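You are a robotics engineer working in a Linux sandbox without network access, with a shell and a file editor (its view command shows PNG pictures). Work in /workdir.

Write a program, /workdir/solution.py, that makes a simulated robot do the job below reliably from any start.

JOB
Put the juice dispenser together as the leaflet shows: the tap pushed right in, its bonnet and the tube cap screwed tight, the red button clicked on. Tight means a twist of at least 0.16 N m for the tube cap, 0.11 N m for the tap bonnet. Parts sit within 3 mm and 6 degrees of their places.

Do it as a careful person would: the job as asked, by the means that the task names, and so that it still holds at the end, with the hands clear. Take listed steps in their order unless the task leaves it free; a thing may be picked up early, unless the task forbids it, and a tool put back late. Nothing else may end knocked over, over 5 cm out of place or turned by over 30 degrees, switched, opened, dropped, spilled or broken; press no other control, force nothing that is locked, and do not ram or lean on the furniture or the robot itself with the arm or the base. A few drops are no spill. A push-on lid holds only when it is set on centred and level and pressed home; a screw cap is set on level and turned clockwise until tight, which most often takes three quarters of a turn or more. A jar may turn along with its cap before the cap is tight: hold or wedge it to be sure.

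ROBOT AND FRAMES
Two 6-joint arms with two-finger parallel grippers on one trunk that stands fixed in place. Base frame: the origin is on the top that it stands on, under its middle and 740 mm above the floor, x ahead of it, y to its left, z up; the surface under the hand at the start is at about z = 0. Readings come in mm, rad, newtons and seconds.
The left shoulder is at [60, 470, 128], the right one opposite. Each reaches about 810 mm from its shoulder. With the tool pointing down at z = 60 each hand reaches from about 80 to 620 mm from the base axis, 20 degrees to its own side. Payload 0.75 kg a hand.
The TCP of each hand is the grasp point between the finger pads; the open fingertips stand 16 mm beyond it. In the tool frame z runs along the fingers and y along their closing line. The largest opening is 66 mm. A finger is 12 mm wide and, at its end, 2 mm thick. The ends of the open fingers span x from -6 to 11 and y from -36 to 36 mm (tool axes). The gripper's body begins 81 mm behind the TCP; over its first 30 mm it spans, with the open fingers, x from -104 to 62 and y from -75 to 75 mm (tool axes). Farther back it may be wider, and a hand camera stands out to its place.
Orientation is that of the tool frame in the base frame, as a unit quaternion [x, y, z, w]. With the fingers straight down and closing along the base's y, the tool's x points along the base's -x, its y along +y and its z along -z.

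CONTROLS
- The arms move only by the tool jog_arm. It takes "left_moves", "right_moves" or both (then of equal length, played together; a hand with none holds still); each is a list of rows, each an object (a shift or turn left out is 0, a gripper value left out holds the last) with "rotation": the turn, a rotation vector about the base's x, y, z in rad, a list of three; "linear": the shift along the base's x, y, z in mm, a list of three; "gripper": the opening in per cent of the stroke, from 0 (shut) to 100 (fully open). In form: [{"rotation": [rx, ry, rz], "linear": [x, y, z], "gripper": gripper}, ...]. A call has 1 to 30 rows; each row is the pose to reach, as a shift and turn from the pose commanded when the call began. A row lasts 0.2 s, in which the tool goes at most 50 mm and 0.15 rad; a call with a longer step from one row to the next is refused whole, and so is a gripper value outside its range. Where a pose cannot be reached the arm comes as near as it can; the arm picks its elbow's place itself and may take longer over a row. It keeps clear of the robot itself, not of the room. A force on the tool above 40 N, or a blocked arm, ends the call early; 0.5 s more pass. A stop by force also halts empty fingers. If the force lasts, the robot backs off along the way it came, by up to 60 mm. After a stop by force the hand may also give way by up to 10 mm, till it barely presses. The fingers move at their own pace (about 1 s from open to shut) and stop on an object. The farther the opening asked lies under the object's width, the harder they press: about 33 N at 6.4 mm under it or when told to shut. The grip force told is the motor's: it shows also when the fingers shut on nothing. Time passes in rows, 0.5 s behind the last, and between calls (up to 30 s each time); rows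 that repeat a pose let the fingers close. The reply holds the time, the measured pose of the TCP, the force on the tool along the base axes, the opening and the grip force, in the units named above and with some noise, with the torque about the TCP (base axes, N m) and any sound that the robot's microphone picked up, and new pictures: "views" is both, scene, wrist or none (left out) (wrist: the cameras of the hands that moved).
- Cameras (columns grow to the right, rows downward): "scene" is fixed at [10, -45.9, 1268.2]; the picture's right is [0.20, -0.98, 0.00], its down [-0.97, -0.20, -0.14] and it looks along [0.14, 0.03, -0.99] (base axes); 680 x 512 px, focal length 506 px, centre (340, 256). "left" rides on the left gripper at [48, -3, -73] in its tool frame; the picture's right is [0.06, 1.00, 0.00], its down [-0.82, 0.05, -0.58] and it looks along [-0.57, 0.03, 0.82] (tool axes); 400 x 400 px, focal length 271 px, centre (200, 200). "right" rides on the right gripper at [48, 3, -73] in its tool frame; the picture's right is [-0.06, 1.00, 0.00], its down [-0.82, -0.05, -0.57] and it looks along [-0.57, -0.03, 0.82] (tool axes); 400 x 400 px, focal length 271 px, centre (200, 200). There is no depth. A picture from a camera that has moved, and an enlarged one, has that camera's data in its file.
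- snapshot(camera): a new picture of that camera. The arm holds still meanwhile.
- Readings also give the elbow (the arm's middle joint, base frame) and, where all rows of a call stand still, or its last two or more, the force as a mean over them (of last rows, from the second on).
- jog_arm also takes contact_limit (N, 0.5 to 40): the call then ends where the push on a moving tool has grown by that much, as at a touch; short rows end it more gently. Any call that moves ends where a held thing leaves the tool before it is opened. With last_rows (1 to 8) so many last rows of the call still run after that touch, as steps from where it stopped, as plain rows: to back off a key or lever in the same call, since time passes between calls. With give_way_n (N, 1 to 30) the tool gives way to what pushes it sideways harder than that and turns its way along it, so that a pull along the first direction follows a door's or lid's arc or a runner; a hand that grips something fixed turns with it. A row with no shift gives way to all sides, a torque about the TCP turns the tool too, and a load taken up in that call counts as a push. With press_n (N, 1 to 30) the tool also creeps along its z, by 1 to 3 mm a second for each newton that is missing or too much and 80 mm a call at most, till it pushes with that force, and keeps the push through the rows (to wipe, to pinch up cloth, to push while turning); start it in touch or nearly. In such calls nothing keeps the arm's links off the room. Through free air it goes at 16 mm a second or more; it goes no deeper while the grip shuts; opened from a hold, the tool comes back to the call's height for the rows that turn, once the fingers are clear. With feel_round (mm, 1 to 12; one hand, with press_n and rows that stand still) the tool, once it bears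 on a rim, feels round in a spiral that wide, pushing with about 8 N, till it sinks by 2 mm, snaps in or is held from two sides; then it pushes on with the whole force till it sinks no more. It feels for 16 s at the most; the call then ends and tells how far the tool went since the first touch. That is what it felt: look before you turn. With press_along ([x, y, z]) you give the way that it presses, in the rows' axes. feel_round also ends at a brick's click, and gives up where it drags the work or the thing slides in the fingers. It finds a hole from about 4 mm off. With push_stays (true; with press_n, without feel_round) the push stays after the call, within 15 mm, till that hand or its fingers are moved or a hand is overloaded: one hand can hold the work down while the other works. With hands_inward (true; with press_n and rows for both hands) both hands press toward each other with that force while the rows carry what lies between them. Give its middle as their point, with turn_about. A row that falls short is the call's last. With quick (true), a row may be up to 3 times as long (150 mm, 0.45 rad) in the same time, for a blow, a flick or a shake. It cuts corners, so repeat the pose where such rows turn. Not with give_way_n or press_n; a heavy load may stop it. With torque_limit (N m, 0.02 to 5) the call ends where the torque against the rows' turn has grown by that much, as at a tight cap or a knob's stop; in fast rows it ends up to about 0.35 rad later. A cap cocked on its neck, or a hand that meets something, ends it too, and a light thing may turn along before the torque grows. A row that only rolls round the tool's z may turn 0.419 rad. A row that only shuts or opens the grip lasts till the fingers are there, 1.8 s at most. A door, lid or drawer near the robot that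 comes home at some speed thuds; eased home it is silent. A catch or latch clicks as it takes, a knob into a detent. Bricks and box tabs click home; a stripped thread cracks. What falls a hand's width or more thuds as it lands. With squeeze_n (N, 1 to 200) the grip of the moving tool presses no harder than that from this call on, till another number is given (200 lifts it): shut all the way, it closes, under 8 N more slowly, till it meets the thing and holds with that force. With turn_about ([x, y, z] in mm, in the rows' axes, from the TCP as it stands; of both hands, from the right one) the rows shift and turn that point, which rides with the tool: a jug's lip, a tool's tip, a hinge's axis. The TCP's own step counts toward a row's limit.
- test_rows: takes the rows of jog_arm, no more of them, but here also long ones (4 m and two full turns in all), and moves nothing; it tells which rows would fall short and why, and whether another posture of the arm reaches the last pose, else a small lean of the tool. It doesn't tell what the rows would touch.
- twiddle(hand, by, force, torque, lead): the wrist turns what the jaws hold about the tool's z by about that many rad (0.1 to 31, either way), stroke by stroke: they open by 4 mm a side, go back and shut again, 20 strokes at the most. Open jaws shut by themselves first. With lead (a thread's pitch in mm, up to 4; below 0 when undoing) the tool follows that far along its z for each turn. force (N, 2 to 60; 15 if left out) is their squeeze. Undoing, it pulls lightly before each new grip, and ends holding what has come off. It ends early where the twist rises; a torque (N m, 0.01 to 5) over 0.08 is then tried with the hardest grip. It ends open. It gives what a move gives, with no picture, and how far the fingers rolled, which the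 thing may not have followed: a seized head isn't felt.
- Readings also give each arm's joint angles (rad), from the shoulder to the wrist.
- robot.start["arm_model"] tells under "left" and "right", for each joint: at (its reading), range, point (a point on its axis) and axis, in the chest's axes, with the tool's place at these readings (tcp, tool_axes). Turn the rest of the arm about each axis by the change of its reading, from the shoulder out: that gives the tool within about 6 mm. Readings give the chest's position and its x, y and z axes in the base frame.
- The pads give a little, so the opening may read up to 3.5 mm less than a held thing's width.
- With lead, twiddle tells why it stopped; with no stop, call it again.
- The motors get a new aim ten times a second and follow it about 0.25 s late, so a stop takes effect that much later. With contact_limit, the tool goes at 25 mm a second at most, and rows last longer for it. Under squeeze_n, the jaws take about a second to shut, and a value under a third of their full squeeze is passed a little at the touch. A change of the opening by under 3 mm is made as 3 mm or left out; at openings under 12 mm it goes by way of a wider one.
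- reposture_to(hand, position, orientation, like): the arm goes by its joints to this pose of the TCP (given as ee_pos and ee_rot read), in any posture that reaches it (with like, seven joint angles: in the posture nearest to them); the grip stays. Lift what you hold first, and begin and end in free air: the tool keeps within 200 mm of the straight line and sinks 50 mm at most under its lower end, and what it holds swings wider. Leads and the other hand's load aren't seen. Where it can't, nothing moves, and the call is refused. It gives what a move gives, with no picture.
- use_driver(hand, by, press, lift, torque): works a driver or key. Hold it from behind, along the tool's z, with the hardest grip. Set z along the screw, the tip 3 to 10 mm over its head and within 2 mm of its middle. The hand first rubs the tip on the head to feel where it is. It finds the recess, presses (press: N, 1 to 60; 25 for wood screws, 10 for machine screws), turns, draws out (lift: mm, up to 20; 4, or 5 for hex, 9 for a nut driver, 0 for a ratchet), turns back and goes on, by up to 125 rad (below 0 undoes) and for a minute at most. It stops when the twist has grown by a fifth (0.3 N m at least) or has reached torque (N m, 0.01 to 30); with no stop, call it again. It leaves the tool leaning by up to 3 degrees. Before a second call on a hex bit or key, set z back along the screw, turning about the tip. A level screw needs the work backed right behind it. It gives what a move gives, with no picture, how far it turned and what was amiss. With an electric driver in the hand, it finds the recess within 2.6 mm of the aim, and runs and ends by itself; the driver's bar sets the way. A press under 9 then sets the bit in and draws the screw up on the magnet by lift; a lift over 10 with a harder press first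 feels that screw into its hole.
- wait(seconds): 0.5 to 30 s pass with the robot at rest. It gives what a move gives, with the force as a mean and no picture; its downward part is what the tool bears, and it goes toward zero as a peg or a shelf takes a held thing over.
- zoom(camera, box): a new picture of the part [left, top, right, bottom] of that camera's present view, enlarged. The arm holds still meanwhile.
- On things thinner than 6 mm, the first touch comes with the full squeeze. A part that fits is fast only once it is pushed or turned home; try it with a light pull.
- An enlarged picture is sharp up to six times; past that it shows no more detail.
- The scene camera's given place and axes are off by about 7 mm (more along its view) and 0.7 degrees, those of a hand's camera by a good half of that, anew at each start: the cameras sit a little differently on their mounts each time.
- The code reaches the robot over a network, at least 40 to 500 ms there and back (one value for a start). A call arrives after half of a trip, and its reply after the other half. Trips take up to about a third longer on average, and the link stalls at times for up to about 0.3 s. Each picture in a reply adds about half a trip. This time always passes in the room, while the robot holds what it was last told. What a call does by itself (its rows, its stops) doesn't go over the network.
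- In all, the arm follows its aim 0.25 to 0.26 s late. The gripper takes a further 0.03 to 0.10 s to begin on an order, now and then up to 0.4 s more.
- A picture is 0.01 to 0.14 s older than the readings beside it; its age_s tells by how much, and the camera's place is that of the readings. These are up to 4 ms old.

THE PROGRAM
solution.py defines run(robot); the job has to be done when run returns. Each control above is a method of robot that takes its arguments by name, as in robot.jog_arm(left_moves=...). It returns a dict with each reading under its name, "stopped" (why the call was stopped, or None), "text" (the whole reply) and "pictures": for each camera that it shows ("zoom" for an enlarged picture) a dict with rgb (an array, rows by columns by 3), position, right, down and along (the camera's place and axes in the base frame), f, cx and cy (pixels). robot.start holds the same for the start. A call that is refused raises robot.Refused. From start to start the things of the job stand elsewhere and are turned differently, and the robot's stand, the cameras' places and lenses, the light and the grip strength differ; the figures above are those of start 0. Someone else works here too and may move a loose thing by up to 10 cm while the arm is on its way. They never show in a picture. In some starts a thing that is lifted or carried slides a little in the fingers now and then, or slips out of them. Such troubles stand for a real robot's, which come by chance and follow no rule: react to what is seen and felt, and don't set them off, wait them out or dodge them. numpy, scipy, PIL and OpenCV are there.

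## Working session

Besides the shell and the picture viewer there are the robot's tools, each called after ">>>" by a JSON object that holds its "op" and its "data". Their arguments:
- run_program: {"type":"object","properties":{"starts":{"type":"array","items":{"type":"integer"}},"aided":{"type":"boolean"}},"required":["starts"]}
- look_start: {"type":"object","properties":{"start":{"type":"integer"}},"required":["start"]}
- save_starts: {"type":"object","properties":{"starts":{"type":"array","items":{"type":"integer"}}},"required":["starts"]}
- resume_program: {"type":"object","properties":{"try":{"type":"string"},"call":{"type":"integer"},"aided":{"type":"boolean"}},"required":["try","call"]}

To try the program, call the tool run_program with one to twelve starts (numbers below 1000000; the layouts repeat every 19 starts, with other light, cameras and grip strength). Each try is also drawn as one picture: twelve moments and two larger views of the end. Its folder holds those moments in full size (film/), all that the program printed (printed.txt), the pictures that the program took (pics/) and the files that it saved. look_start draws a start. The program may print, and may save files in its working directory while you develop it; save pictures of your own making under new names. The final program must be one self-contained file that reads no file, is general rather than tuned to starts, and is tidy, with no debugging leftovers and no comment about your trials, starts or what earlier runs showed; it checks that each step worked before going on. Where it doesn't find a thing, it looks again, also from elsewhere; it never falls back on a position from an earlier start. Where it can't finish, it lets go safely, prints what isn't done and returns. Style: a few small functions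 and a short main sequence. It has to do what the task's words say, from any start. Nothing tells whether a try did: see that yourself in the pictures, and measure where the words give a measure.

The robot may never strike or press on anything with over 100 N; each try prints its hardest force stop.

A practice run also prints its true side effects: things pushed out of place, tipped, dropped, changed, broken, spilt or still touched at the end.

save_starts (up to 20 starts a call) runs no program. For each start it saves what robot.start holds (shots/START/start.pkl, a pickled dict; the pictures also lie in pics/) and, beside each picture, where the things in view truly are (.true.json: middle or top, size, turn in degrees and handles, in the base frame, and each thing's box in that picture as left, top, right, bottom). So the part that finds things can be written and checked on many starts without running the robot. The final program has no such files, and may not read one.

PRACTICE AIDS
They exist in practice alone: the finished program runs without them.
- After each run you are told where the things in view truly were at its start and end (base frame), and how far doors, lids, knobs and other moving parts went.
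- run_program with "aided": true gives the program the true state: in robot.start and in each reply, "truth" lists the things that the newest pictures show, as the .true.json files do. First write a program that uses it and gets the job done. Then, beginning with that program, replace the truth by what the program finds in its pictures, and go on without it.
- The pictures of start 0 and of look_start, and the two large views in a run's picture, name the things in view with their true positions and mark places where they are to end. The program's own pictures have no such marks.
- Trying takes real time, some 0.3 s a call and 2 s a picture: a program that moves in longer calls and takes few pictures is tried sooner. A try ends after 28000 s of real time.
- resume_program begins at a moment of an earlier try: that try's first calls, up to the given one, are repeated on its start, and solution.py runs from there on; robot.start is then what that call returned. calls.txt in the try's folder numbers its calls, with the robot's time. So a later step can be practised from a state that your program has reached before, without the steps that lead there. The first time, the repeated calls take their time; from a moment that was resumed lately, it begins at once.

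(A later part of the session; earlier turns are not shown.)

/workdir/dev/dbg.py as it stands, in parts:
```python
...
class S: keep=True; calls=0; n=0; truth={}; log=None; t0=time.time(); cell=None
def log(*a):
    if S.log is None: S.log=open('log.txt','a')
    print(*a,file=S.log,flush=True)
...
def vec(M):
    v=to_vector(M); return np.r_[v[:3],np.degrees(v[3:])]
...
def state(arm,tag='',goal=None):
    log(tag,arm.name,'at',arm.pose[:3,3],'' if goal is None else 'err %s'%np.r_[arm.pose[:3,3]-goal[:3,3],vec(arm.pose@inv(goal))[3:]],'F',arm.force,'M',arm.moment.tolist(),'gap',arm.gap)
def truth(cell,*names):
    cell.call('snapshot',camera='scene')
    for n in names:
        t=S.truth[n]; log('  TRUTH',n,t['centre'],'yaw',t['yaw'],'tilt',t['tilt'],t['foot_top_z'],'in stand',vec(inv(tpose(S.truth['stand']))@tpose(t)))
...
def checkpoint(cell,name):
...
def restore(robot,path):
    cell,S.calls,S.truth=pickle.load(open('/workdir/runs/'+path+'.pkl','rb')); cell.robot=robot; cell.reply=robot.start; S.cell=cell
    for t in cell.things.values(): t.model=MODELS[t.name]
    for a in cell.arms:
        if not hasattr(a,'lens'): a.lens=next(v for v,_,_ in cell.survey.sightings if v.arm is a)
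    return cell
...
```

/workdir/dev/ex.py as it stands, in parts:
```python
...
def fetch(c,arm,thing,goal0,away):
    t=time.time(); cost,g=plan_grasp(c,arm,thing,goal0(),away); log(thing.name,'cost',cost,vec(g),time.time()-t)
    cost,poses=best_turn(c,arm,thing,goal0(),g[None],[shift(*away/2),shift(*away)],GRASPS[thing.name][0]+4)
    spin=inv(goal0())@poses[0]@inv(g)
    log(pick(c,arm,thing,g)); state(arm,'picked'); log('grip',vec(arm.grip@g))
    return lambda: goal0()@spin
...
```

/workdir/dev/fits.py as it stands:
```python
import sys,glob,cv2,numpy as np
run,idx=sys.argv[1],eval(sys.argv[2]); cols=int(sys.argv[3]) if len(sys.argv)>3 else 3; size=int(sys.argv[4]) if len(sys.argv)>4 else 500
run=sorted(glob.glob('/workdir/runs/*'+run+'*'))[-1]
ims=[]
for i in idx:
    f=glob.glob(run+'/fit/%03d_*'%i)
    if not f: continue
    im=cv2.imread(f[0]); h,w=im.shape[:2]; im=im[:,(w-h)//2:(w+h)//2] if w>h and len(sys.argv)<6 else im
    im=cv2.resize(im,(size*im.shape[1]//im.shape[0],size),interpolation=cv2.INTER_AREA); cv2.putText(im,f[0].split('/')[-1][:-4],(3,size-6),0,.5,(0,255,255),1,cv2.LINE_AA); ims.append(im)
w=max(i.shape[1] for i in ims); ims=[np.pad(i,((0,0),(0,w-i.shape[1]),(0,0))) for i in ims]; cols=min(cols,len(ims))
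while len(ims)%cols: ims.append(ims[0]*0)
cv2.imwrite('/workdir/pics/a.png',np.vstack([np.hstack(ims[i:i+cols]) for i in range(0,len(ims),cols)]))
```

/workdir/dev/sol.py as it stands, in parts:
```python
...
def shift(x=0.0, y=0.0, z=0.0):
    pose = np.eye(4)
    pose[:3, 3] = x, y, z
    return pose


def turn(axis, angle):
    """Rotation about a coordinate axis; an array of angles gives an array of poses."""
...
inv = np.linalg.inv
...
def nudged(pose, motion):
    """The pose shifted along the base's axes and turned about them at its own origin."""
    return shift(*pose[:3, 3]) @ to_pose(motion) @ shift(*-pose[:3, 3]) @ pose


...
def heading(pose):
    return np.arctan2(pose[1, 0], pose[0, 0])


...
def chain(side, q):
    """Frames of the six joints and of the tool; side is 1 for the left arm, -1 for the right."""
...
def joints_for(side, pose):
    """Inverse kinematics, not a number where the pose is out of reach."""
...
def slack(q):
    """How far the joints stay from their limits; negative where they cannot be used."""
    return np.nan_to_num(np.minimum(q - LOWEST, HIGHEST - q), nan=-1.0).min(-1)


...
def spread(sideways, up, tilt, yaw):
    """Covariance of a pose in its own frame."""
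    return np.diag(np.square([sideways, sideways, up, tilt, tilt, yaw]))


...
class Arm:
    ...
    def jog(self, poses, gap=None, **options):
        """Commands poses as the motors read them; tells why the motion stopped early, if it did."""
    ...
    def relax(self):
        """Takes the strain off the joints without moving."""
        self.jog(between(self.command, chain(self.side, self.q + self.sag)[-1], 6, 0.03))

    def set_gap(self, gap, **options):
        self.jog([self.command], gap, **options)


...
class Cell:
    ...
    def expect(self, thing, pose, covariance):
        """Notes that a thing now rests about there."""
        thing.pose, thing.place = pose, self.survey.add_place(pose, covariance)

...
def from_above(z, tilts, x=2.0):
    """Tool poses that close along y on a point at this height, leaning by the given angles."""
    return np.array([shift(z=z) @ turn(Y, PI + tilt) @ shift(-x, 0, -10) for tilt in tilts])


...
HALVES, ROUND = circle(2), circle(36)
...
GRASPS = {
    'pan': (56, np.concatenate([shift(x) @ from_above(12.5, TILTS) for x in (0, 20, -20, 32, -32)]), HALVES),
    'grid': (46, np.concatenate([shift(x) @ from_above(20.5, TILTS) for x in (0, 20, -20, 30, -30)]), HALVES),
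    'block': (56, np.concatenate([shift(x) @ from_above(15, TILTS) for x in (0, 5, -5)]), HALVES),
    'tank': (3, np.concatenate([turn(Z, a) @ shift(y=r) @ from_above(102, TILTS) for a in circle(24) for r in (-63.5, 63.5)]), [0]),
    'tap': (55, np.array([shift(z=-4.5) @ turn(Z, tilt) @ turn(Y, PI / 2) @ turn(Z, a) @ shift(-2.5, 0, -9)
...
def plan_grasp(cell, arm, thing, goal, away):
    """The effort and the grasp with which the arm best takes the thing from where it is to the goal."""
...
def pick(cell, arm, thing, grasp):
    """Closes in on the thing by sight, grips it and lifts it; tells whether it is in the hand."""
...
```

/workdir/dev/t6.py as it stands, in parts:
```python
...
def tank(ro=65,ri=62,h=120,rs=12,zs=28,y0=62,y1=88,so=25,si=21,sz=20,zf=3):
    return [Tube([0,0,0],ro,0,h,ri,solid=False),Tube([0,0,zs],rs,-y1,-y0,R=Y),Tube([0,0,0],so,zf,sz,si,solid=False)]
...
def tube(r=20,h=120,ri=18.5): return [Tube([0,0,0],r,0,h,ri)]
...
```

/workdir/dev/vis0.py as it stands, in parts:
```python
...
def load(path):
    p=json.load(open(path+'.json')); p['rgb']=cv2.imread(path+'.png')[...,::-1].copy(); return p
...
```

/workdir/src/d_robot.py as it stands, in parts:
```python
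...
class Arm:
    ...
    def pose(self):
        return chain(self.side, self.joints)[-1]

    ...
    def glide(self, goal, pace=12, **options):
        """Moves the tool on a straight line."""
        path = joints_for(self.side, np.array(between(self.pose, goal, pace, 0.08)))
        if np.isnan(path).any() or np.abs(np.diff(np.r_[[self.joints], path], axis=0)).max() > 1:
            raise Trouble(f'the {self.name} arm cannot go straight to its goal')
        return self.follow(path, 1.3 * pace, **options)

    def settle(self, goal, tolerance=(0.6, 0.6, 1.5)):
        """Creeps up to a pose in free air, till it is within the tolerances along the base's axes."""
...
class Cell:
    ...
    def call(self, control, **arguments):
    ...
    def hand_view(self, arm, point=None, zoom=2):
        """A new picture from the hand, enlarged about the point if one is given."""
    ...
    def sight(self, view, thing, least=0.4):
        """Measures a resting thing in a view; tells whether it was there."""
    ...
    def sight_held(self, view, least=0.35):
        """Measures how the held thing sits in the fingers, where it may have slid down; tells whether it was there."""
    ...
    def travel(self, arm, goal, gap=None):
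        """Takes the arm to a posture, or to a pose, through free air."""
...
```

```bash
cd /workdir; cat runs/056_start16/log.txt | cut -c1-220
```

```text
tube cost 2.177333116724641 [   4.5   -5.4  111.4  -63.4 -135.9  -18.2] 0.36307263374328613
  slow route 1.1s 5
  fit 0 right tube score 0.71 n 90 surprise 1.0 moved [3.7 6.5 0.2 0.  0.  0. ] vs truth [2.8 4.4 0.2 0.  0.  0. ]
  fit 1 right tube score 0.68 n 106 surprise 0.4 moved [ 0.2  0.2  0.2  0.1 -0.   0. ] vs truth [3.  4.5 0.2 0.1 0.  0. ]
  fit 2 right tube score 0.73 n 92 surprise 0.9 moved [-1.4  0.6  0.9  0.3  1.   0.1] vs truth [ 2.   4.5  0.8  0.2  0.4 -0.4]
  fit 3 right tube score 0.48 n 91 surprise 1.5 moved [-2.   0.8  2.6 -0.1  0.8  0.1] vs truth [ 1.4  4.7 -3.5 -0.1  0.2 -0.3]
  fit 4 right tube score 0.45 n 89 surprise 2.4 moved [-2.4  1.1  4.7  0.3  1.2  0.1] vs truth [ 1.   5.  -7.4  0.3  0.6 -0.3]
  fit 5 right tube score 0.30 n 93 surprise 2.8 moved [-1.5  3.2  1.7 -0.4 -0.9 -0.2] vs truth [  2.    7.2 -16.5  -0.4  -1.6  -0.6]
True
picked right at [ 463.1 -109.9  146.1]  F [-0.1  0.1 -6.6] M [0.1, -0.15, 0.06] gap 38.5
grip [ 0.3 -0.1  0.1  0.5  0.9  0.2]
  slow route 1.1s 4
  fit 6 right tube score 0.68 n 91 surprise 0.2 moved [ 0.5  0.6 -0.1  0.2 -0.2 -0.1] vs truth [ 3.2  1.1  0.4  2.6 -0.2 -0. ]
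  fit 7 right tube score 0.48 n 91 surprise 1.2 moved [ 0.2  1.2  1.7  0.  -0.6 -0.1] vs truth [ 3.1  1.8 -3.7  2.4 -0.6 -0.1]
  fit 8 right tube score 0.41 n 89 surprise 1.9 moved [-0.3  1.7  3.6  0.5 -0.2 -0.1] vs truth [ 2.8  2.3 -7.8  2.9 -0.2 -0. ]
  fit 9 right tube score 0.23 n 89 surprise 1.4 moved [ 1.7 -2.   0.3 -0.3  0.2 -0. ] vs truth [  5.   -1.1 -17.2   2.1   0.2   0.1]
  fit 10 right tank score 0.27 n 118 surprise 1.0 moved [ 0.6  1.4  0.1 -0.   0.   0. ] vs truth [ 0.8  3.1 -0.2  0.3  0.4 -0.3]
  fit 11 right stand score 0.56 n 84 surprise 0.2 moved [ 0.   0.1 -0.   0.  -0.  -0. ] vs truth [ 1.   3.4  0.1  0.3  0.3 -0.4]
cap [336.0, -194.0, 8.0] [0.0, 16.0] yaw -1.0 tilt 0 | tube [262.0, -28.0, 338.0] [277.0, 399.0] yaw -33.0 tilt 2 | tank [248.0, -28.0, 195.0] [135.0, 255.0] yaw -103.0 tilt 0
hover right at [261.4 -40.2 310.8] err [-0.4 -0.3  1.5  0.1 -0.  -0.2] F [-1.3 -2.5 -4.5] M [0.13, -0.01, -0.02] gap 38.5
  fit 12 right tube score 0.60 n 90 surprise 1.1 moved [ 1.5 -0.6 -0.5  0.5 -0.3 -0.1] vs truth [ 4.2 -0.3  3.8  1.  -0.4 -0.6]
  fit 13 right tube score 0.64 n 90 surprise 0.8 moved [ 1.  -0.1  1.1  0.3 -0.5 -0.1] vs truth [ 3.7  0.3 -0.5  0.8 -0.6 -0.6]
  fit 14 right tube score 0.44 n 90 surprise 1.6 moved [ 0.6  0.3  2.8  0.  -0.7 -0.1] vs truth [ 3.4  0.7 -4.9  0.6 -0.9 -0.6]
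  fit 15 right tube score 0.41 n 89 surprise 2.5 moved [ 0.8 -3.   4.6 -1.3 -0.7  0.2] vs truth [ 3.6 -2.5 -9.1 -0.7 -0.8 -0.3]
  fit 16 right tank score 0.49 n 225 surprise 2.2 moved [-0.1  0.3 -0.1 -0.   0.6  0.2] vs truth [ 0.5  2.9 -0.4  0.3  1.  -0.1]
cap [336.0, -194.0, 8.0] [0.0, 16.0] yaw -1.0 tilt 0 | tube [259.0, -31.0, 255.0] [194.0, 315.0] yaw -33.0 tilt 1 | tank [248.0, -28.0, 195.0] [135.0, 255.0] yaw -103.0 tilt 0
hover right at [261.7 -39.7 281.2] err [-0.2  0.4  1.3  0.1 -0.2 -0. ] F [3.6 6.4 1.5] M [0.05, -0.07, -0.08] gap 38.5
  fit 17 right tube score 0.63 n 89 surprise 0.8 moved [ 0.9  0.7  0.4  0.  -0.2 -0.2] vs truth [ 3.1  0.6  0.4  1.2 -0.3 -1.3]
  fit 18 right tube score 0.44 n 90 surprise 1.5 moved [ 0.5  1.2  2.  -0.2 -0.5 -0.2] vs truth [ 2.7  1.2 -4.   1.  -0.5 -1.3]
  fit 19 right tube score 0.43 n 89 surprise 1.9 moved [ 0.4  1.8  3.5  0.3 -0.3 -0.2] vs truth [ 2.7  1.7 -8.5  1.4 -0.3 -1.4]
  fit 20 right tube score 0.23 n 91 surprise 1.5 moved [ 3.1 -0.4  0.7  0.6 -0.5 -0.3] vs truth [  5.4  -0.4 -17.3   1.7  -0.6  -1.5]
  fit 21 right tank score 0.50 n 257 surprise 2.3 moved [-0.5  0.5  0.2  0.1  0.6  0.1] vs truth [ 0.4  3.2 -0.1  0.4  1.  -0. ]
cap [336.0, -194.0, 8.0] [0.0, 16.0] yaw -1.0 tilt 0 | tube [260.0, -30.0, 225.0] [165.0, 285.0] yaw -32.0 tilt 0 | tank [248.0, -28.0, 195.0] [135.0, 255.0] yaw -103.0 tilt 0
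cap [336.0, -194.0, 8.0] [0.0, 16.0] yaw -1.0 tilt 0 | tube [258.0, -30.0, 219.0] [159.0, 279.0] yaw -32.0 tilt 0 | tank [248.0, -28.0, 195.0] [135.0, 255.0] yaw -103.0 tilt 0
down right at [261.8 -41.2 261.8] err [ 0.7 -0.8  8.1  0.1 -0.2  0.4] F [5.6 8.  2.5] M [-0.16, 0.06, 0.05] gap 38.5
cap [336.0, -194.0, 8.0] [0.0, 16.0] yaw -1.0 tilt 0 | tube [259.0, -31.0, 206.0] [146.0, 266.0] yaw -32.0 tilt 0 | tank [248.0, -28.0, 195.0] [135.0, 255.0] yaw -103.0 tilt 0
down right at [262.1 -39.7 255.1] err [ 1.   0.7  1.4  0.3 -0.2 -0.2] F [1.1 2.1 7.8] M [-0.33, 0.23, 0.06] gap 38.5
cap [336.0, -194.0, 8.0] [0.0, 16.0] yaw -1.0 tilt 0 | tube [259.0, -30.0, 199.0] [139.0, 259.0] yaw -32.0 tilt 0 | tank [248.0, -27.0, 195.0] [135.0, 255.0] yaw -103.0 tilt 0
1.1738306401012437
pushed right at [261.8 -40.1 254.8] err [ 0.7  0.2  1.2  1.  -0.4 -0.9] F [ 3.4  2.1 16.8] M [-0.12, 0.38, 0.1] gap 38.5
cap [336.0, -194.0, 8.0] [0.0, 16.0] yaw -1.0 tilt 0 | tube [259.0, -30.0, 199.0] [139.0, 259.0] yaw -33.0 tilt 0 | tank [248.0, -27.0, 195.0] [135.0, 255.0] yaw -103.0 tilt 0
cap [336.0, -194.0, 8.0] [0.0, 16.0] yaw -1.0 tilt 0 | tube [260.0, -30.0, 199.0] [139.0, 259.0] yaw -33.0 tilt 0 | tank [248.0, -27.0, 195.0] [135.0, 255.0] yaw -103.0 tilt 0
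  fit 22 right tube score 0.64 n 93 surprise 0.7 moved [-0.3  0.6  0.8 -0.2 -0.3  0. ] vs truth [  3.    0.1  -0.3   0.6   0.4 -70. ]
tube in tank [-0.3  0.6  3.8 -0.2 -0.3 -0. ]
CHECKPOINT tube call 701
```

```bash
cd /workdir; cat > solution.py <<'E'
import sys; sys.path.insert(0,'/workdir/dev')
from ex import *
def tr(c):
    c.call('snapshot',camera='right'); t=S.truth; return ' | '.join('%s %s %s yaw %s tilt %s'%(n,t[n]['centre'],t[n]['foot_top_z'],t[n]['yaw'],t[n]['tilt']) for n in('cap','tube','tank'))
def run(robot):
    c=restore(robot,'056_start16/tube'); T=c.things; L,R=c.arms; tank=T['tank']; tube=T['tube']; st=T['stand']; cap=T['cap']
    GRASPS['cap']=(48.6,from_above(9,[0],0),ROUND)
    goal0=lambda: tube.pose@shift(z=114)
    cost,g=plan_grasp(c,R,cap,cap.pose,np.array([0,0,25.])); log(cost,pick(c,R,cap,g))
    P=np.array([goal0()@turn(Z,a)@inv(R.grip) for a in ROUND]); q=joints_for(-1,P); log(np.degrees(q[::4]),slack(q))
    spin=turn(Z,ROUND[np.abs(q[:,5]+1.5).argmin()])
    tool=lambda d,b=0: shift(z=d)@goal0()@spin@inv(R.grip)@shift(-b)
    c.travel(R,shift(-10,-35,0)@tool(18))
    v=c.hand_view(R); c.sight_held(v); c.sight(v,tube); c.sight(v,tank)
    R.glide(tool(11)); R.settle(tool(9),(.5,.5,1)); state(R,'hover',tool(9)); log(tr(c))
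    R.glide(tool(0),pace=3,free=False); state(R,'down',tool(0)); log(tr(c))
    for k in range(2): R.jog([nudged(R.command,np.r_[0,0,-2,0,0,0])]*3); state(R,'lower',tool(0)); log(tr(c))
    checkpoint(c,'capset'); base=R.command
    for k in range(1,14):
        s=R.jog([base@turn(Z,.3*k)]*3); log('%d'%(k),R.pose[:3,3],'yaw %.1f lag %.1f'%(np.degrees(heading(R.pose)),vec(R.command@inv(R.reading))[5]),'F',R.force,'M',R.moment.tolist(),s)
        if k%2: log(tr(c))
        if abs(R.moment[2])>.3: break
    checkpoint(c,'turned')
E
```

```text
(no output)
```

>>> {"op": "resume_program", "data": {"try": "runs/056_start16", "call": 701, "aided": true}}

```text
start 16: the program ran to its end; ended at 1302 s after 51 calls; force stops 0; side effects: jd tube is still touched; jd tube cap is still touched; picture: runs/057_start16/film.png
truly, at the start (base frame, mm): dispenser stand middle [215.0, -18.0, 74.0], turned -103.0 degrees; drip pan middle [481.0, 12.0, 8.0], turned -77.0 degrees; drip grid middle [195.0, 154.0, 11.0], turned 150.0 degrees; cooling block middle [174.0, 347.0, 11.0], turned -171.0 degrees; juice tank middle [375.0, 314.0, 60.0], turned -27.0 degrees; tap body middle [367.0, -488.0, 12.0], turned 29.0 degrees; valve plunger middle [135.0, -342.0, 35.0], turned -112.0 degrees; ice tube middle [467.0, -103.0, 60.0], turned -118.0 degrees; tank lid middle [360.0, -320.0, 24.0], turned -101.0 degrees; tap bonnet middle [168.0, -184.0, 8.0], turned 80.0 degrees; tap button middle [185.0, -425.0, 8.0], turned -87.0 degrees; tube cap middle [336.0, -194.0, 8.0], turned -1.0 degrees; tap holder middle [167.0, -317.0, 14.0], turned -112.0 degrees; leaflet middle [565.0, -388.0, 133.0], turned -90.0 degrees
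truly, at the end (base frame, mm): dispenser stand middle [215.0, -19.0, 74.0], turned -103.0 degrees; drip pan middle [141.0, 0.0, 14.0], turned -103.0 degrees; drip grid middle [141.0, -1.0, 21.0], turned 77.0 degrees; cooling block middle [259.0, -29.0, 123.0], turned -103.0 degrees; juice tank middle [242.0, -26.0, 197.0], turned -103.0 degrees; tap body middle [159.0, -6.0, 146.0], turned -103.0 degrees; ice tube middle [235.0, -39.0, 204.0], turned -21.0 degrees; tank lid middle [360.0, -320.0, 24.0], turned -101.0 degrees; tap bonnet middle [136.0, -1.0, 168.0], turned -1.0 degrees; tap button middle [133.0, 0.0, 190.0], turned 98.0 degrees; tube cap middle [262.0, -35.0, 253.0], turned -125.0 degrees; tap holder middle [167.0, -316.0, 14.0], turned -112.0 degrees
checkpoint capset 732
checkpoint turned 752
```

```bash
cd /workdir; cat runs/057_start16/log.txt | cut -c1-220
```

```text
  slow route 1.1s 3
  fit 0 right cap score 0.70 n 97 surprise 0.5 moved [ 0.6 -0.6 -0.   0.  -0.  -0. ] vs truth [ 2.8 -2.8 -0.   0.  -0.  -0. ]
  fit 1 right cap score 0.62 n 125 surprise 0.2 moved [-0.  -0.  -0.  -0.  -0.1  0. ] vs truth [ 2.7 -2.7 -0.  -0.  -0.1  0. ]
  fit 2 right cap score 0.58 n 107 surprise 1.0 moved [ 1.  -0.5  0.6 -0.9 -0.6 -0. ] vs truth [ 2.  -3.5 -0.6 -1.2 -0.9 -1.3]
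  fit 3 right cap score 0.34 n 110 surprise 2.5 moved [ 2.5  1.2  4.  -0.1 -1.2 -0. ] vs truth [ 3.5 -1.9 -3.2 -0.4 -1.5 -1.3]
  fit 4 right cap score 0.26 n 114 surprise 2.7 moved [ 3.2  0.6  2.3 -2.2 -0.2 -0. ] vs truth [  4.3  -2.5 -10.8  -2.5  -0.4  -1.3]
  fit 5 right cap score 0.25 n 112 surprise 1.0 moved [ 1.3 -0.   0.6  0.  -0.5 -0. ] vs truth [  2.3  -3.1 -18.5  -0.3  -0.7  -1.3]
0.3757334771534504 True
[[  65.7   28.7   40.2   -1.1  109.5  118.3]
 [  65.4   28.1   41.2   -0.2  108.8   78.2]
 [  65.    28.3   40.9    0.6  109.1   38.2]
 [  64.8   29.1   39.4    1.2  110.4   -1.9]
 [  64.8   30.3   37.3    1.1  112.2  -41.9]
 [  65.    31.3   35.6    0.4  113.5  -81.9]
 [  65.4   31.5   35.2   -0.5  113.7 -121.9]
 [  65.7   30.9   36.3   -1.2  112.8 -161.8]
 [  65.8   29.8   38.4   -1.5  111.1  158.2]] [ 0.2  0.2  0.2  0.2  0.2  0.2  0.2  0.2  0.2  0.2  0.2  0.2  0.2  0.2  0.2  0.1  0.1  0.1  0.1  0.1  0.1  0.1  0.1  0.1  0.1  0.1  0.1  0.1  0.1 -0.  -0.2  0.   0.2  0.2  0.
  fit 6 right cap score 0.60 n 109 surprise 0.9 moved [ 0.4 -0.2 -0.   0.1  0.9  0. ] vs truth [-2.4 -0.9 -0.  -1.4  0.9 -0.7]
  fit 7 right cap score 0.43 n 107 surprise 2.2 moved [ 1.7  0.9  3.8 -0.   0.2 -0. ] vs truth [-1.2  0.3 -2.2 -1.5  0.2 -0.7]
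  fit 8 right cap score 0.30 n 115 surprise 1.9 moved [ 2.6  0.8  1.7 -1.  -0.7 -0. ] vs truth [ -0.3   0.2 -10.4  -2.5  -0.7  -0.7]
  fit 9 right cap score 0.29 n 114 surprise 1.0 moved [ 1.1 -0.2 -0.   0.3 -1.8 -0. ] vs truth [ -1.8  -0.8 -18.   -1.3  -1.8  -0.7]
  fit 10 right tube score 0.21 n 54 surprise 1.2 moved [ 0.5 -1.1  0.1 -0.  -0.   0. ] vs truth [-10.   15.   -3.3   0.5   0.4 -69. ]
  fit 11 right tank score 0.51 n 354 surprise 1.0 moved [ 0.4 -0.2 -0.2  0.  -0.3  0. ] vs truth [ 1.4  2.6 -0.4  0.4  0.1 -0. ]
hover right at [261.  -34.2 280.5] err [-0.8 -0.2  0.4  0.1 -0.2  0. ] F [3.9 8.2 2.1] M [0.1, 0.05, 0.01] gap 46.6
cap [259.0, -31.0, 270.0] [262.0, 279.0] yaw 98.0 tilt 1 | tube [261.0, -50.0, 202.0] [136.0, 269.0] yaw -35.0 tilt 24 | tank [248.0, -28.0, 195.0] [135.0, 256.0] yaw -103.0 tilt 0
down right at [256.3 -33.6 270.3] err [-5.5  0.3 -0.8  0.7 -0.2  0.6] F [ 3.4 14.3 10. ] M [-0.18, 0.01, 0.0] gap 46.6
cap [254.0, -30.0, 260.0] [251.0, 269.0] yaw 99.0 tilt 1 | tube [261.0, -52.0, 203.0] [137.0, 270.0] yaw -34.0 tilt 26 | tank [247.0, -30.0, 197.0] [135.0, 260.0] yaw -103.0 tilt 2
lower right at [255.5 -34.3 269.3] err [-6.4 -0.4 -1.8  0.9 -0.1  0.8] F [ 4.8 14.7  9.4] M [-0.19, -0.01, -0.02] gap 46.6
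cap [253.0, -31.0, 259.0] [250.0, 268.0] yaw 99.0 tilt 2 | tube [261.0, -53.0, 204.0] [138.0, 270.0] yaw -34.0 tilt 26 | tank [247.0, -31.0, 198.0] [135.0, 262.0] yaw -103.0 tilt 3
lower right at [255.  -34.2 267.7] err [-6.9 -0.2 -3.4  1.  -0.1  0.8] F [ 4.1 14.5 10.2] M [-0.25, 0.0, -0.04] gap 46.6
cap [253.0, -31.0, 257.0] [249.0, 266.0] yaw 99.0 tilt 2 | tube [261.0, -53.0, 204.0] [138.0, 270.0] yaw -34.0 tilt 27 | tank [247.0, -31.0, 198.0] [135.0, 262.0] yaw -103.0 tilt 3
CHECKPOINT capset call 732
1 [258.3 -36.1 267.4] yaw -49.4 lag -0.3 F [4.9 9.8 5.8] M [-0.02, 0.04, 0.04] None
cap [256.0, -33.0, 257.0] [248.0, 266.0] yaw 82.0 tilt 1 | tube [260.0, -55.0, 205.0] [139.0, 272.0] yaw -33.0 tilt 28 | tank [246.0, -33.0, 200.0] [134.0, 266.0] yaw -102.0 tilt 5
2 [259.2 -37.7 267.4] yaw -66.8 lag -0.1 F [-0.3 -1.8 -1.3] M [0.16, -0.1, 0.03] None
3 [260.5 -37.4 267.7] yaw -84.3 lag 0.2 F [1.7 3.5 1.2] M [0.09, -0.07, -0.01] None
cap [259.0, -34.0, 258.0] [249.0, 266.0] yaw 47.0 tilt 2 | tube [255.0, -57.0, 207.0] [141.0, 273.0] yaw -32.0 tilt 30 | tank [244.0, -34.0, 202.0] [132.0, 272.0] yaw -102.0 tilt 7
4 [262.  -37.3 267.1] yaw -101.3 lag 0.0 F [1.8 4.1 1.4] M [0.13, -0.17, -0.02] None
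5 [263.1 -38.5 267.1] yaw -118.8 lag 0.3 F [3.6 6.6 3.7] M [-0.05, -0.02, 0.0] None
cap [261.0, -35.0, 257.0] [248.0, 266.0] yaw 12.0 tilt 2 | tube [250.0, -56.0, 208.0] [144.0, 273.0] yaw -30.0 tilt 30 | tank [241.0, -33.0, 202.0] [128.0, 276.0] yaw -103.0 tilt 9
6 [263.1 -37.6 265.5] yaw -135.8 lag 0.2 F [3.8 7.  3.6] M [0.08, -0.07, -0.02] None
7 [263.6 -38.1 264.8] yaw -153.1 lag 0.3 F [ 0.3 -1.4 -2.8] M [0.2, -0.13, -0.02] None
cap [262.0, -35.0, 255.0] [245.0, 264.0] yaw -22.0 tilt 2 | tube [245.0, -53.0, 206.0] [143.0, 269.0] yaw -23.0 tilt 29 | tank [242.0, -31.0, 200.0] [130.0, 271.0] yaw -103.0 tilt 6
8 [264.9 -38.8 264.6] yaw -170.4 lag 0.4 F [ 7.5 12.5  8.4] M [-0.18, 0.07, 0.03] None
9 [266.1 -38.1 265.3] yaw 172.1 lag 0.7 F [4.6 7.6 3.1] M [0.07, -0.03, -0.01] None
cap [264.0, -35.0, 255.0] [246.0, 264.0] yaw -57.0 tilt 3 | tube [241.0, -47.0, 207.0] [142.0, 272.0] yaw -23.0 tilt 27 | tank [239.0, -27.0, 200.0] [129.0, 270.0] yaw -103.0 tilt 7
10 [265.3 -39.4 265.2] yaw 155.0 lag 0.7 F [ 2.   1.8 -0.5] M [0.17, -0.12, 0.0] None
11 [265.4 -38.6 263.3] yaw 137.9 lag 0.6 F [ 6.6 11.7  8.2] M [-0.19, 0.15, 0.02] None
cap [263.0, -35.0, 253.0] [243.0, 263.0] yaw -91.0 tilt 3 | tube [236.0, -40.0, 204.0] [138.0, 271.0] yaw -26.0 tilt 27 | tank [242.0, -26.0, 198.0] [132.0, 263.0] yaw -104.0 tilt 4
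12 [265.3 -39.2 262.7] yaw 120.8 lag 0.5 F [4.2 8.7 3.1] M [-0.05, -0.02, 0.02] None
13 [264.1 -38.5 262.8] yaw 103.7 lag 0.4 F [3.2 4.9 0.7] M [0.08, -0.04, 0.01] None
cap [262.0, -35.0, 253.0] [243.0, 262.0] yaw -125.0 tilt 3 | tube [235.0, -39.0, 204.0] [138.0, 270.0] yaw -21.0 tilt 27 | tank [242.0, -26.0, 197.0] [132.0, 263.0] yaw -103.0 tilt 4
CHECKPOINT turned call 752
```

```bash
cd /workdir; python3 -c "
import cv2
im=cv2.imread('runs/057_start16/film.png'); print(im.shape)"; ls runs/057_start16/pics | head -8; python3 - <<'E'
import json,glob
for f in sorted(glob.glob('/workdir/runs/057_start16/pics/*.true.json'))[:8]:
    for t in json.load(open(f))['things']:
        if t['name']=='ice tube': print(f[-30:],t['centre'],t['tilt'])
E
python3 dev/fits.py 057 "[0,2,10]" 3 500
```

```text
(1000, 1280, 3)
781_right.json
781_right.png
783_right.json
783_right.png
787_right.json
787_right.png
793_right.json
793_right.png
```

View /workdir/runs/057_start16/film.png

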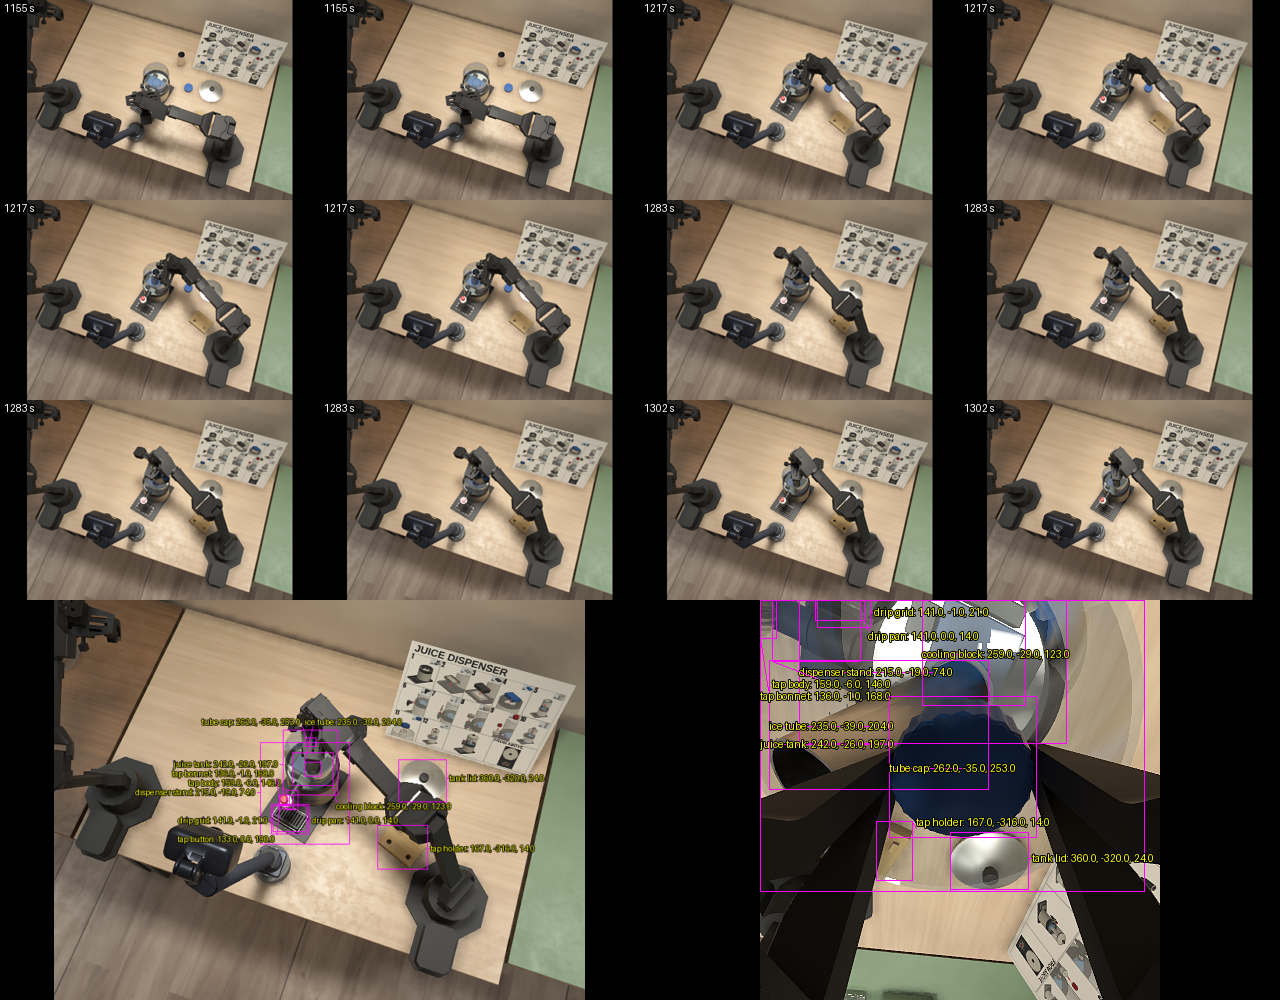

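```bash
cd /workdir; cat > solution.py <<'E'
import sys; sys.path.insert(0,'/workdir/dev')
from ex import *
def run(robot):
    c=restore(robot,'056_start16/tube'); truth(c,'tube','tank')
E
```

```text
(no output)
```

>>> {"op": "resume_program", "data": {"try": "runs/056_start16", "call": 701, "aided": true}}

```text
start 16: the program ran to its end; ended at 1228 s after 1 calls; force stops 0; side effects: none; picture: runs/058_start16/film.png
truly, at the start (base frame, mm): dispenser stand middle [215.0, -18.0, 74.0], turned -103.0 degrees; drip pan middle [481.0, 12.0, 8.0], turned -77.0 degrees; drip grid middle [195.0, 154.0, 11.0], turned 150.0 degrees; cooling block middle [174.0, 347.0, 11.0], turned -171.0 degrees; juice tank middle [375.0, 314.0, 60.0], turned -27.0 degrees; tap body middle [367.0, -488.0, 12.0], turned 29.0 degrees; valve plunger middle [135.0, -342.0, 35.0], turned -112.0 degrees; ice tube middle [467.0, -103.0, 60.0], turned -118.0 degrees; tank lid middle [360.0, -320.0, 24.0], turned -101.0 degrees; tap bonnet middle [168.0, -184.0, 8.0], turned 80.0 degrees; tap button middle [185.0, -425.0, 8.0], turned -87.0 degrees; tube cap middle [336.0, -194.0, 8.0], turned -1.0 degrees; tap holder middle [167.0, -317.0, 14.0], turned -112.0 degrees; leaflet middle [565.0, -388.0, 133.0], turned -90.0 degrees
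truly, at the end (base frame, mm): dispenser stand middle [215.0, -19.0, 74.0], turned -103.0 degrees; drip pan middle [141.0, 0.0, 14.0], turned -103.0 degrees; drip grid middle [141.0, -1.0, 21.0], turned 77.0 degrees; cooling block middle [259.0, -29.0, 123.0], turned -103.0 degrees; juice tank middle [248.0, -28.0, 195.0], turned -103.0 degrees; tap body middle [161.0, -8.0, 150.0], turned -103.0 degrees; ice tube middle [261.0, -50.0, 202.0], turned -34.0 degrees; tank lid middle [360.0, -320.0, 24.0], turned -101.0 degrees; tap bonnet middle [139.0, -3.0, 174.0], turned 0.0 degrees; tap button middle [139.0, -2.0, 196.0], turned 99.0 degrees; tube cap middle [336.0, -194.0, 8.0], turned -1.0 degrees; tap holder middle [167.0, -316.0, 14.0], turned -112.0 degrees
```

```bash
cd /workdir; cat runs/058_start16/log.txt | cut -c1-220; diff <(head -701 runs/056_start16/calls.txt) <(head -701 runs/058_start16/calls.txt) | head -20; sed -n 650,702p runs/056_start16/calls.txt | tr '\n' ';'
```

```text
  TRUTH tube [261.0, -50.0, 202.0] yaw -34.0 tilt 23 [136.0, 268.0] in stand [ 19.9   7.5 142.    0.    0.   69. ]
  TRUTH tank [248.0, -28.0, 195.0] yaw -103.0 tilt 0 [135.0, 255.0] in stand [  1.3   1.2 135.    0.    0.    0. ]
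701c701
< 701 1226.0 s snapshot
---
> 701 1226.8 s snapshot
650 1141.8 s jog_arm;651 1143.8 s jog_arm;652 1146.0 s jog_arm;653 1147.7 s jog_arm;654 1148.1 s snapshot;655 1155.3 s jog_arm;656 1156.7 s jog_arm;657 1162.6 s jog_arm;658 1163.0 s snapshot;659 1165.0 s jog_arm;660 1166.1 s jog_arm;661 1167.2 s jog_arm;662 1167.6 s snapshot;663 1169.3 s jog_arm;664 1170.4 s jog_arm;665 1172.4 s jog_arm;666 1174.3 s jog_arm;667 1174.8 s snapshot;668 1183.4 s jog_arm;669 1189.3 s jog_arm;670 1189.7 s snapshot;671 1190.8 s snapshot;672 1193.7 s jog_arm;673 1194.8 s jog_arm;674 1195.8 s jog_arm;675 1197.0 s jog_arm;676 1197.4 s snapshot;677 1198.4 s snapshot;678 1200.2 s jog_arm;679 1201.5 s jog_arm;680 1201.8 s snapshot;681 1202.9 s snapshot;682 1204.2 s jog_arm;683 1205.2 s jog_arm;684 1205.6 s snapshot;685 1207.8 s jog_arm;686 1208.1 s snapshot;687 1210.0 s jog_arm;688 1210.3 s snapshot;689 1211.8 s jog_arm;690 1213.1 s jog_arm;691 1214.4 s jog_arm;692 1215.7 s jog_arm;693 1217.0 s jog_arm;694 1218.2 s jog_arm;695 1219.5 s jog_arm;696 1219.9 s snapshot;697 1222.0 s jog_arm;698 1223.2 s jog_arm;699 1225.2 s jog_arm;700 1225.5 s snapshot;701 1226.0 s snapshot;
```

```bash
cd /workdir; cat > solution.py <<'E'
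import sys; sys.path.insert(0,'/workdir/dev')
from ex import *
def tr(c):
    c.call('snapshot',camera='right'); t=S.truth; return ' | '.join('%s %s %s yaw %s tilt %s'%(n,t[n]['centre'],t[n]['foot_top_z'],t[n]['yaw'],t[n]['tilt']) for n in('cap','tube','tank'))
def run(robot):
    c=restore(robot,'052_start16/button'); T=c.things; L,R=c.arms; tank=T['tank']; tube=T['tube']; st=T['stand']; cap=T['cap']
    c.expect(tank,st.pose@shift(z=135),spread(1.2,.3,.001,.04))
    goal0=lambda: tank.pose@shift(z=4)
    goal=fetch(c,R,tube,goal0,np.array([0,0,135.]))
    tool=lambda d,e=(0,0): shift(e[0],e[1],d)@goal()@inv(R.grip)
    c.travel(R,tool(132)); v=c.hand_view(R); c.sight_held(v); c.sight(v,tank); c.sight(v,st); log(tr(c))
    for d in 60,26:
        R.glide(tool(d+3),pace=10); R.settle(tool(d),(1,1,1.5)); state(R,'hover',tool(d)); v=c.hand_view(R); c.sight_held(v); c.sight(v,tank); log(tr(c))
    for e in (0,0),(1.5,0),(-1.5,0),(0,1.5),(0,-1.5):
        R.settle(tool(21,e),(.5,.5,1.5)); log(tr(c))
        R.glide(tool(8,e),pace=3,free=False); state(R,'down',tool(0)); log(tr(c))
        if R.pose[2,3]<tool(13)[2,3]: break
        R.glide(tool(24,e),pace=4)
    R.glide(tool(0,e),pace=3,free=False); state(R,'down',tool(0)); log(tr(c))
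    R.relax()
    R.set_gap(50); R.held=None; c.expect(tube,tank.pose@shift(z=4),spread(1,2,.02,.02)); R.glide(shift(z=45)@R.pose); log(tr(c))
    v=c.hand_view(R); assert c.sight(v,tube); log('tube in tank',vec(inv(tank.pose)@tube.pose)); checkpoint(c,'tube')
    GRASPS['cap']=(48.6,from_above(9,[0],0),ROUND)
    goal0=lambda: tube.pose@shift(z=114)
    cost,g=plan_grasp(c,R,cap,cap.pose,np.array([0,0,25.])); log(cost,pick(c,R,cap,g))
    P=np.array([goal0()@turn(Z,a)@inv(R.grip) for a in ROUND]); q=joints_for(-1,P)
    spin=turn(Z,ROUND[np.abs(q[:,5]-2.6).argmin()])
    tool=lambda d,b=0: shift(z=d)@goal0()@spin@inv(R.grip)@shift(-b)
    c.travel(R,shift(-10,-35,0)@tool(18))
    v=c.hand_view(R); c.sight_held(v); c.sight(v,tube); c.sight(v,tank)
    R.glide(tool(11)); R.settle(tool(9),(.5,.5,1)); state(R,'hover',tool(9)); log(tr(c))
    R.glide(tool(0),pace=3,free=False); state(R,'down',tool(0)); log(tr(c))
    for k in range(1): R.jog([nudged(R.command,np.r_[0,0,-2,0,0,0])]*3); state(R,'lower',tool(0)); log(tr(c))
    checkpoint(c,'capset'); base=R.command; log(np.degrees(R.q))
    for k in range(1,14):
        s=R.jog([base@turn(Z,-.4*k*np.sign(-1))]*3); log('%d'%(k),R.pose[:3,3],'q6 %.1f lag %.1f'%(np.degrees(R.q[5]),vec(R.command@inv(R.reading))[5]),'F',R.force,'M',R.moment.tolist(),s)
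        if k%2: log(tr(c))
        if abs(R.moment[2])>.3 or s or abs(R.q[5])>2.6 and k>3: break
    checkpoint(c,'turned')
E
python3 - <<'E'
import sys; sys.path.insert(0,'/workdir/dev')
from sol import *
q=np.array([1.1,.5,.7,0,1.9,0.]); P=chain(-1,q)[-1]
print(joints_for(-1,P@turn(Z,.3)), joints_for(1,chain(1,q)[-1]@turn(Z,.3)))
E
```

```text
[1.100000e+00 5.000000e-01 7.000000e-01 6.155707e-17 1.900000e+00
 3.000000e-01] [ 1.100000e+00  5.000000e-01  7.000000e-01  6.155707e-17  1.900000e+00
 -3.000000e-01]
```

```bash
cd /workdir; sed -i 's/np.abs(q\[:,5\]-2.6)/np.abs(q[:,5]+2.5)/; s/turn(Z,-.4\*k\*np.sign(-1))/turn(Z,.4*k)/' solution.py; grep -n '2.5\|\.4\*k' solution.py | cut -c1-150
```

```text
27:    spin=turn(Z,ROUND[np.abs(q[:,5]+2.5).argmin()])
36:        s=R.jog([base@turn(Z,.4*k)]*3); log('%d'%(k),R.pose[:3,3],'q6 %.1f lag %.1f'%(np.degrees(R.q[5]),vec(R.command@inv(R.reading))[5]),'F',R.fo
```

>>> {"op": "resume_program", "data": {"try": "runs/052_start16", "call": 656, "aided": true}}

```text
start 16: the program ran to its end; ended at 1299 s after 91 calls; force stops 0; side effects: jd tube cap is still touched; picture: runs/059_start16/film.png
truly, at the start (base frame, mm): dispenser stand middle [215.0, -18.0, 74.0], turned -103.0 degrees; drip pan middle [481.0, 12.0, 8.0], turned -77.0 degrees; drip grid middle [195.0, 154.0, 11.0], turned 150.0 degrees; cooling block middle [174.0, 347.0, 11.0], turned -171.0 degrees; juice tank middle [375.0, 314.0, 60.0], turned -27.0 degrees; tap body middle [367.0, -488.0, 12.0], turned 29.0 degrees; valve plunger middle [135.0, -342.0, 35.0], turned -112.0 degrees; ice tube middle [467.0, -103.0, 60.0], turned -118.0 degrees; tank lid middle [360.0, -320.0, 24.0], turned -101.0 degrees; tap bonnet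 middle [168.0, -184.0, 8.0], turned 80.0 degrees; tap button middle [185.0, -425.0, 8.0], turned -87.0 degrees; tube cap middle [336.0, -194.0, 8.0], turned -1.0 degrees; tap holder middle [167.0, -317.0, 14.0], turned -112.0 degrees; leaflet middle [565.0, -388.0, 133.0], turned -90.0 degrees
truly, at the end (base frame, mm): dispenser stand middle [215.0, -19.0, 74.0], turned -103.0 degrees; drip pan middle [141.0, 0.0, 14.0], turned -103.0 degrees; drip grid middle [141.0, -1.0, 21.0], turned 77.0 degrees; cooling block middle [259.0, -29.0, 123.0], turned -103.0 degrees; juice tank middle [247.0, -27.0, 195.0], turned -103.0 degrees; tap body middle [160.0, -7.0, 150.0], turned -103.0 degrees; ice tube middle [258.0, -31.0, 199.0], turned 98.0 degrees; tank lid middle [360.0, -320.0, 24.0], turned -101.0 degrees; tap bonnet middle [138.0, -2.0, 174.0], turned 0.0 degrees; tap button middle [137.0, -1.0, 196.0], turned 99.0 degrees; tube cap middle [258.0, -32.0, 261.0], turned -139.0 degrees; tap holder middle [167.0, -316.0, 14.0], turned -112.0 degrees
checkpoint tube 693
checkpoint capset 727
checkpoint turned 747
```

```bash
cd /workdir; cat runs/059_start16/log.txt | grep -v '  fit' | cut -c1-220
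```

```text
tube cost 2.1046582620493655 [   4.5   -5.4  111.4  -63.4 -135.9  -18.2] 0.36881399154663086
  slow route 1.1s 5
True
picked right at [ 463.7 -110.8  143.6]  F [-0.3 -0.1 -6.6] M [0.1, -0.15, 0.06] gap 38.5
grip [ 0.7 -0.1  1.   0.8  0.4  0.2]
  slow route 1.4s 4
cap [336.0, -194.0, 8.0] [0.0, 16.0] yaw -1.0 tilt 0 | tube [260.0, -25.0, 341.0] [279.0, 403.0] yaw -32.0 tilt 5 | tank [248.0, -28.0, 195.0] [135.0, 255.0] yaw -103.0 tilt 0
hover right at [259.5 -37.6 309.1] err [-0.2 -0.3  0.7 -0.3  0.2  0. ] F [4.8 7.2 3.2] M [0.0, 0.01, 0.0] gap 38.5
cap [336.0, -194.0, 8.0] [0.0, 16.0] yaw -1.0 tilt 0 | tube [257.0, -27.0, 260.0] [199.0, 320.0] yaw -33.0 tilt 0 | tank [248.0, -28.0, 195.0] [135.0, 255.0] yaw -103.0 tilt 0
hover right at [260.1 -37.6 275.1] err [-0.1 -0.3  1.1  0.1 -0.  -0. ] F [5.5 7.  2.8] M [-0.17, 0.04, 0.06] gap 38.5
cap [336.0, -194.0, 8.0] [0.0, 16.0] yaw -1.0 tilt 0 | tube [257.0, -28.0, 225.0] [165.0, 286.0] yaw -33.0 tilt 0 | tank [248.0, -28.0, 195.0] [135.0, 255.0] yaw -103.0 tilt 0
cap [336.0, -194.0, 8.0] [0.0, 16.0] yaw -1.0 tilt 0 | tube [257.0, -28.0, 220.0] [160.0, 281.0] yaw -34.0 tilt 0 | tank [248.0, -28.0, 195.0] [135.0, 255.0] yaw -103.0 tilt 0
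down right at [261.4 -37.8 255.9] err [ 0.7 -0.6  7.6 -0.3  0.  -0.3] F [3.  3.7 1.6] M [-0.16, 0.06, 0.05] gap 38.5
cap [336.0, -194.0, 8.0] [0.0, 16.0] yaw -1.0 tilt 0 | tube [258.0, -29.0, 206.0] [146.0, 266.0] yaw -34.0 tilt 1 | tank [248.0, -27.0, 195.0] [135.0, 255.0] yaw -103.0 tilt 0
down right at [261.  -37.1 248.8] err [ 0.3  0.1  0.5  0.1 -0.1 -0.1] F [4.4 6.8 3.3] M [-0.29, -0.03, 0.08] gap 38.5
cap [336.0, -194.0, 8.0] [0.0, 16.0] yaw -1.0 tilt 0 | tube [258.0, -28.0, 199.0] [139.0, 259.0] yaw -33.0 tilt 0 | tank [247.0, -26.0, 195.0] [135.0, 255.0] yaw -102.0 tilt 0
cap [336.0, -194.0, 8.0] [0.0, 16.0] yaw -1.0 tilt 0 | tube [258.0, -28.0, 199.0] [139.0, 259.0] yaw -33.0 tilt 0 | tank [247.0, -26.0, 195.0] [135.0, 255.0] yaw -102.0 tilt 0
tube in tank [-0.6  0.2  4.2 -0.5  0.5 -0. ]
CHECKPOINT tube call 693
  slow route 1.2s 4
0.3757334771534504 True
hover right at [259.8 -32.5 283.6] err [-0.5 -1.   3.2  0.3 -0.1 -0.1] F [-0.3  0.3  2. ] M [-0.06, 0.08, -0.03] gap 46.6
cap [258.0, -29.0, 275.0] [265.0, 285.0] yaw 157.0 tilt 3 | tube [258.0, -28.0, 199.0] [139.0, 259.0] yaw -33.0 tilt 0 | tank [247.0, -26.0, 195.0] [135.0, 255.0] yaw -102.0 tilt 0
down right at [259.7 -34.2 271.5] err [-0.5 -2.6  0.1  0.3 -0.2  0.1] F [2.3 5.8 2.3] M [0.02, 0.01, -0.02] gap 46.6
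cap [258.0, -31.0, 263.0] [253.0, 273.0] yaw 158.0 tilt 3 | tube [258.0, -30.0, 199.0] [139.0, 260.0] yaw -33.0 tilt 1 | tank [247.0, -26.0, 195.0] [135.0, 255.0] yaw -102.0 tilt 0
lower right at [260.3 -34.5 270.4] err [ 0.  -2.9 -1.   0.6 -0.3  0.1] F [ 5.  11.8  9.5] M [-0.12, 0.04, -0.05] gap 46.6
cap [258.0, -31.0, 262.0] [253.0, 270.0] yaw 158.0 tilt 1 | tube [258.0, -30.0, 199.0] [139.0, 260.0] yaw -33.0 tilt 1 | tank [246.0, -27.0, 195.0] [135.0, 255.0] yaw -103.0 tilt 0
CHECKPOINT capset call 727
[  65.5   27.7   42.     1.   108.7 -141.8]
1 [261.2 -35.8 270.3] q6 -119.4 lag 0.3 F [1.5 1.7 0.6] M [0.0, -0.01, 0.04] None
cap [259.0, -33.0, 262.0] [253.0, 271.0] yaw 135.0 tilt 2 | tube [258.0, -31.0, 200.0] [139.0, 260.0] yaw -46.0 tilt 2 | tank [246.0, -27.0, 195.0] [135.0, 255.0] yaw -103.0 tilt 0
2 [259.8 -37.3 271.9] q6 -96.3 lag 0.3 F [-2.7 -6.8 -5.2] M [0.13, -0.05, -0.02] None
3 [259.8 -37.4 272.1] q6 -73.6 lag 0.2 F [ -5.2 -10.5  -8.8] M [0.17, 0.0, 0.01] None
cap [258.0, -34.0, 263.0] [254.0, 272.0] yaw 89.0 tilt 2 | tube [258.0, -32.0, 201.0] [140.0, 262.0] yaw -92.0 tilt 2 | tank [246.0, -27.0, 195.0] [135.0, 255.0] yaw -103.0 tilt 0
4 [258.9 -37.3 272. ] q6 -50.7 lag 0.0 F [-3.4 -6.9 -4.5] M [-0.03, -0.07, -0.01] None
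5 [258.3 -36.8 272. ] q6 -27.8 lag -0.1 F [ 0.5 -0.1  0.1] M [-0.19, 0.11, -0.01] None
cap [256.0, -34.0, 263.0] [254.0, 272.0] yaw 44.0 tilt 2 | tube [257.0, -31.0, 201.0] [140.0, 262.0] yaw -137.0 tilt 2 | tank [246.0, -27.0, 195.0] [135.0, 255.0] yaw -103.0 tilt 0
6 [258.2 -36.  270.5] q6 -5.0 lag -0.3 F [-0.8 -2.  -1.2] M [-0.05, 0.01, 0.0] None
7 [257.7 -35.7 270.5] q6 17.8 lag -0.4 F [-1.9 -5.6 -4.6] M [0.05, -0.01, 0.01] None
cap [255.0, -33.0, 262.0] [253.0, 271.0] yaw -2.0 tilt 2 | tube [257.0, -31.0, 200.0] [139.0, 261.0] yaw 177.0 tilt 2 | tank [247.0, -27.0, 195.0] [135.0, 255.0] yaw -103.0 tilt 0
8 [258.9 -34.9 270.4] q6 40.8 lag -0.2 F [-0.4  0.2 -1.5] M [0.01, -0.04, -0.04] None
9 [259.3 -34.6 270.2] q6 63.4 lag -0.5 F [ 5.3 11.4 10.9] M [-0.23, 0.08, 0.01] None
cap [257.0, -31.0, 261.0] [253.0, 270.0] yaw -47.0 tilt 1 | tube [258.0, -30.0, 199.0] [139.0, 260.0] yaw 150.0 tilt 1 | tank [247.0, -27.0, 195.0] [135.0, 255.0] yaw -103.0 tilt 0
10 [259.4 -34.6 270.1] q6 86.6 lag -0.2 F [ 5.1 10.7 10. ] M [-0.32, 0.17, 0.1] None
11 [259.4 -34.2 269.8] q6 109.7 lag -0.1 F [1.8 3.7 3.9] M [0.11, 0.03, -0.01] None
cap [257.0, -31.0, 261.0] [253.0, 269.0] yaw -93.0 tilt 1 | tube [258.0, -30.0, 199.0] [139.0, 260.0] yaw 129.0 tilt 1 | tank [247.0, -27.0, 195.0] [135.0, 255.0] yaw -103.0 tilt 0
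12 [259.9 -34.4 269.8] q6 132.6 lag -0.0 F [ 4.8 10.3  9.4] M [-0.2, 0.06, 0.0] None
13 [259.8 -34.9 269.9] q6 155.6 lag 0.1 F [2.2 4.  2.3] M [-0.03, 0.04, 0.07] None
cap [258.0, -32.0, 261.0] [252.0, 269.0] yaw -139.0 tilt 1 | tube [258.0, -31.0, 199.0] [139.0, 260.0] yaw 98.0 tilt 1 | tank [247.0, -27.0, 195.0] [135.0, 255.0] yaw -103.0 tilt 0
CHECKPOINT turned call 747
```

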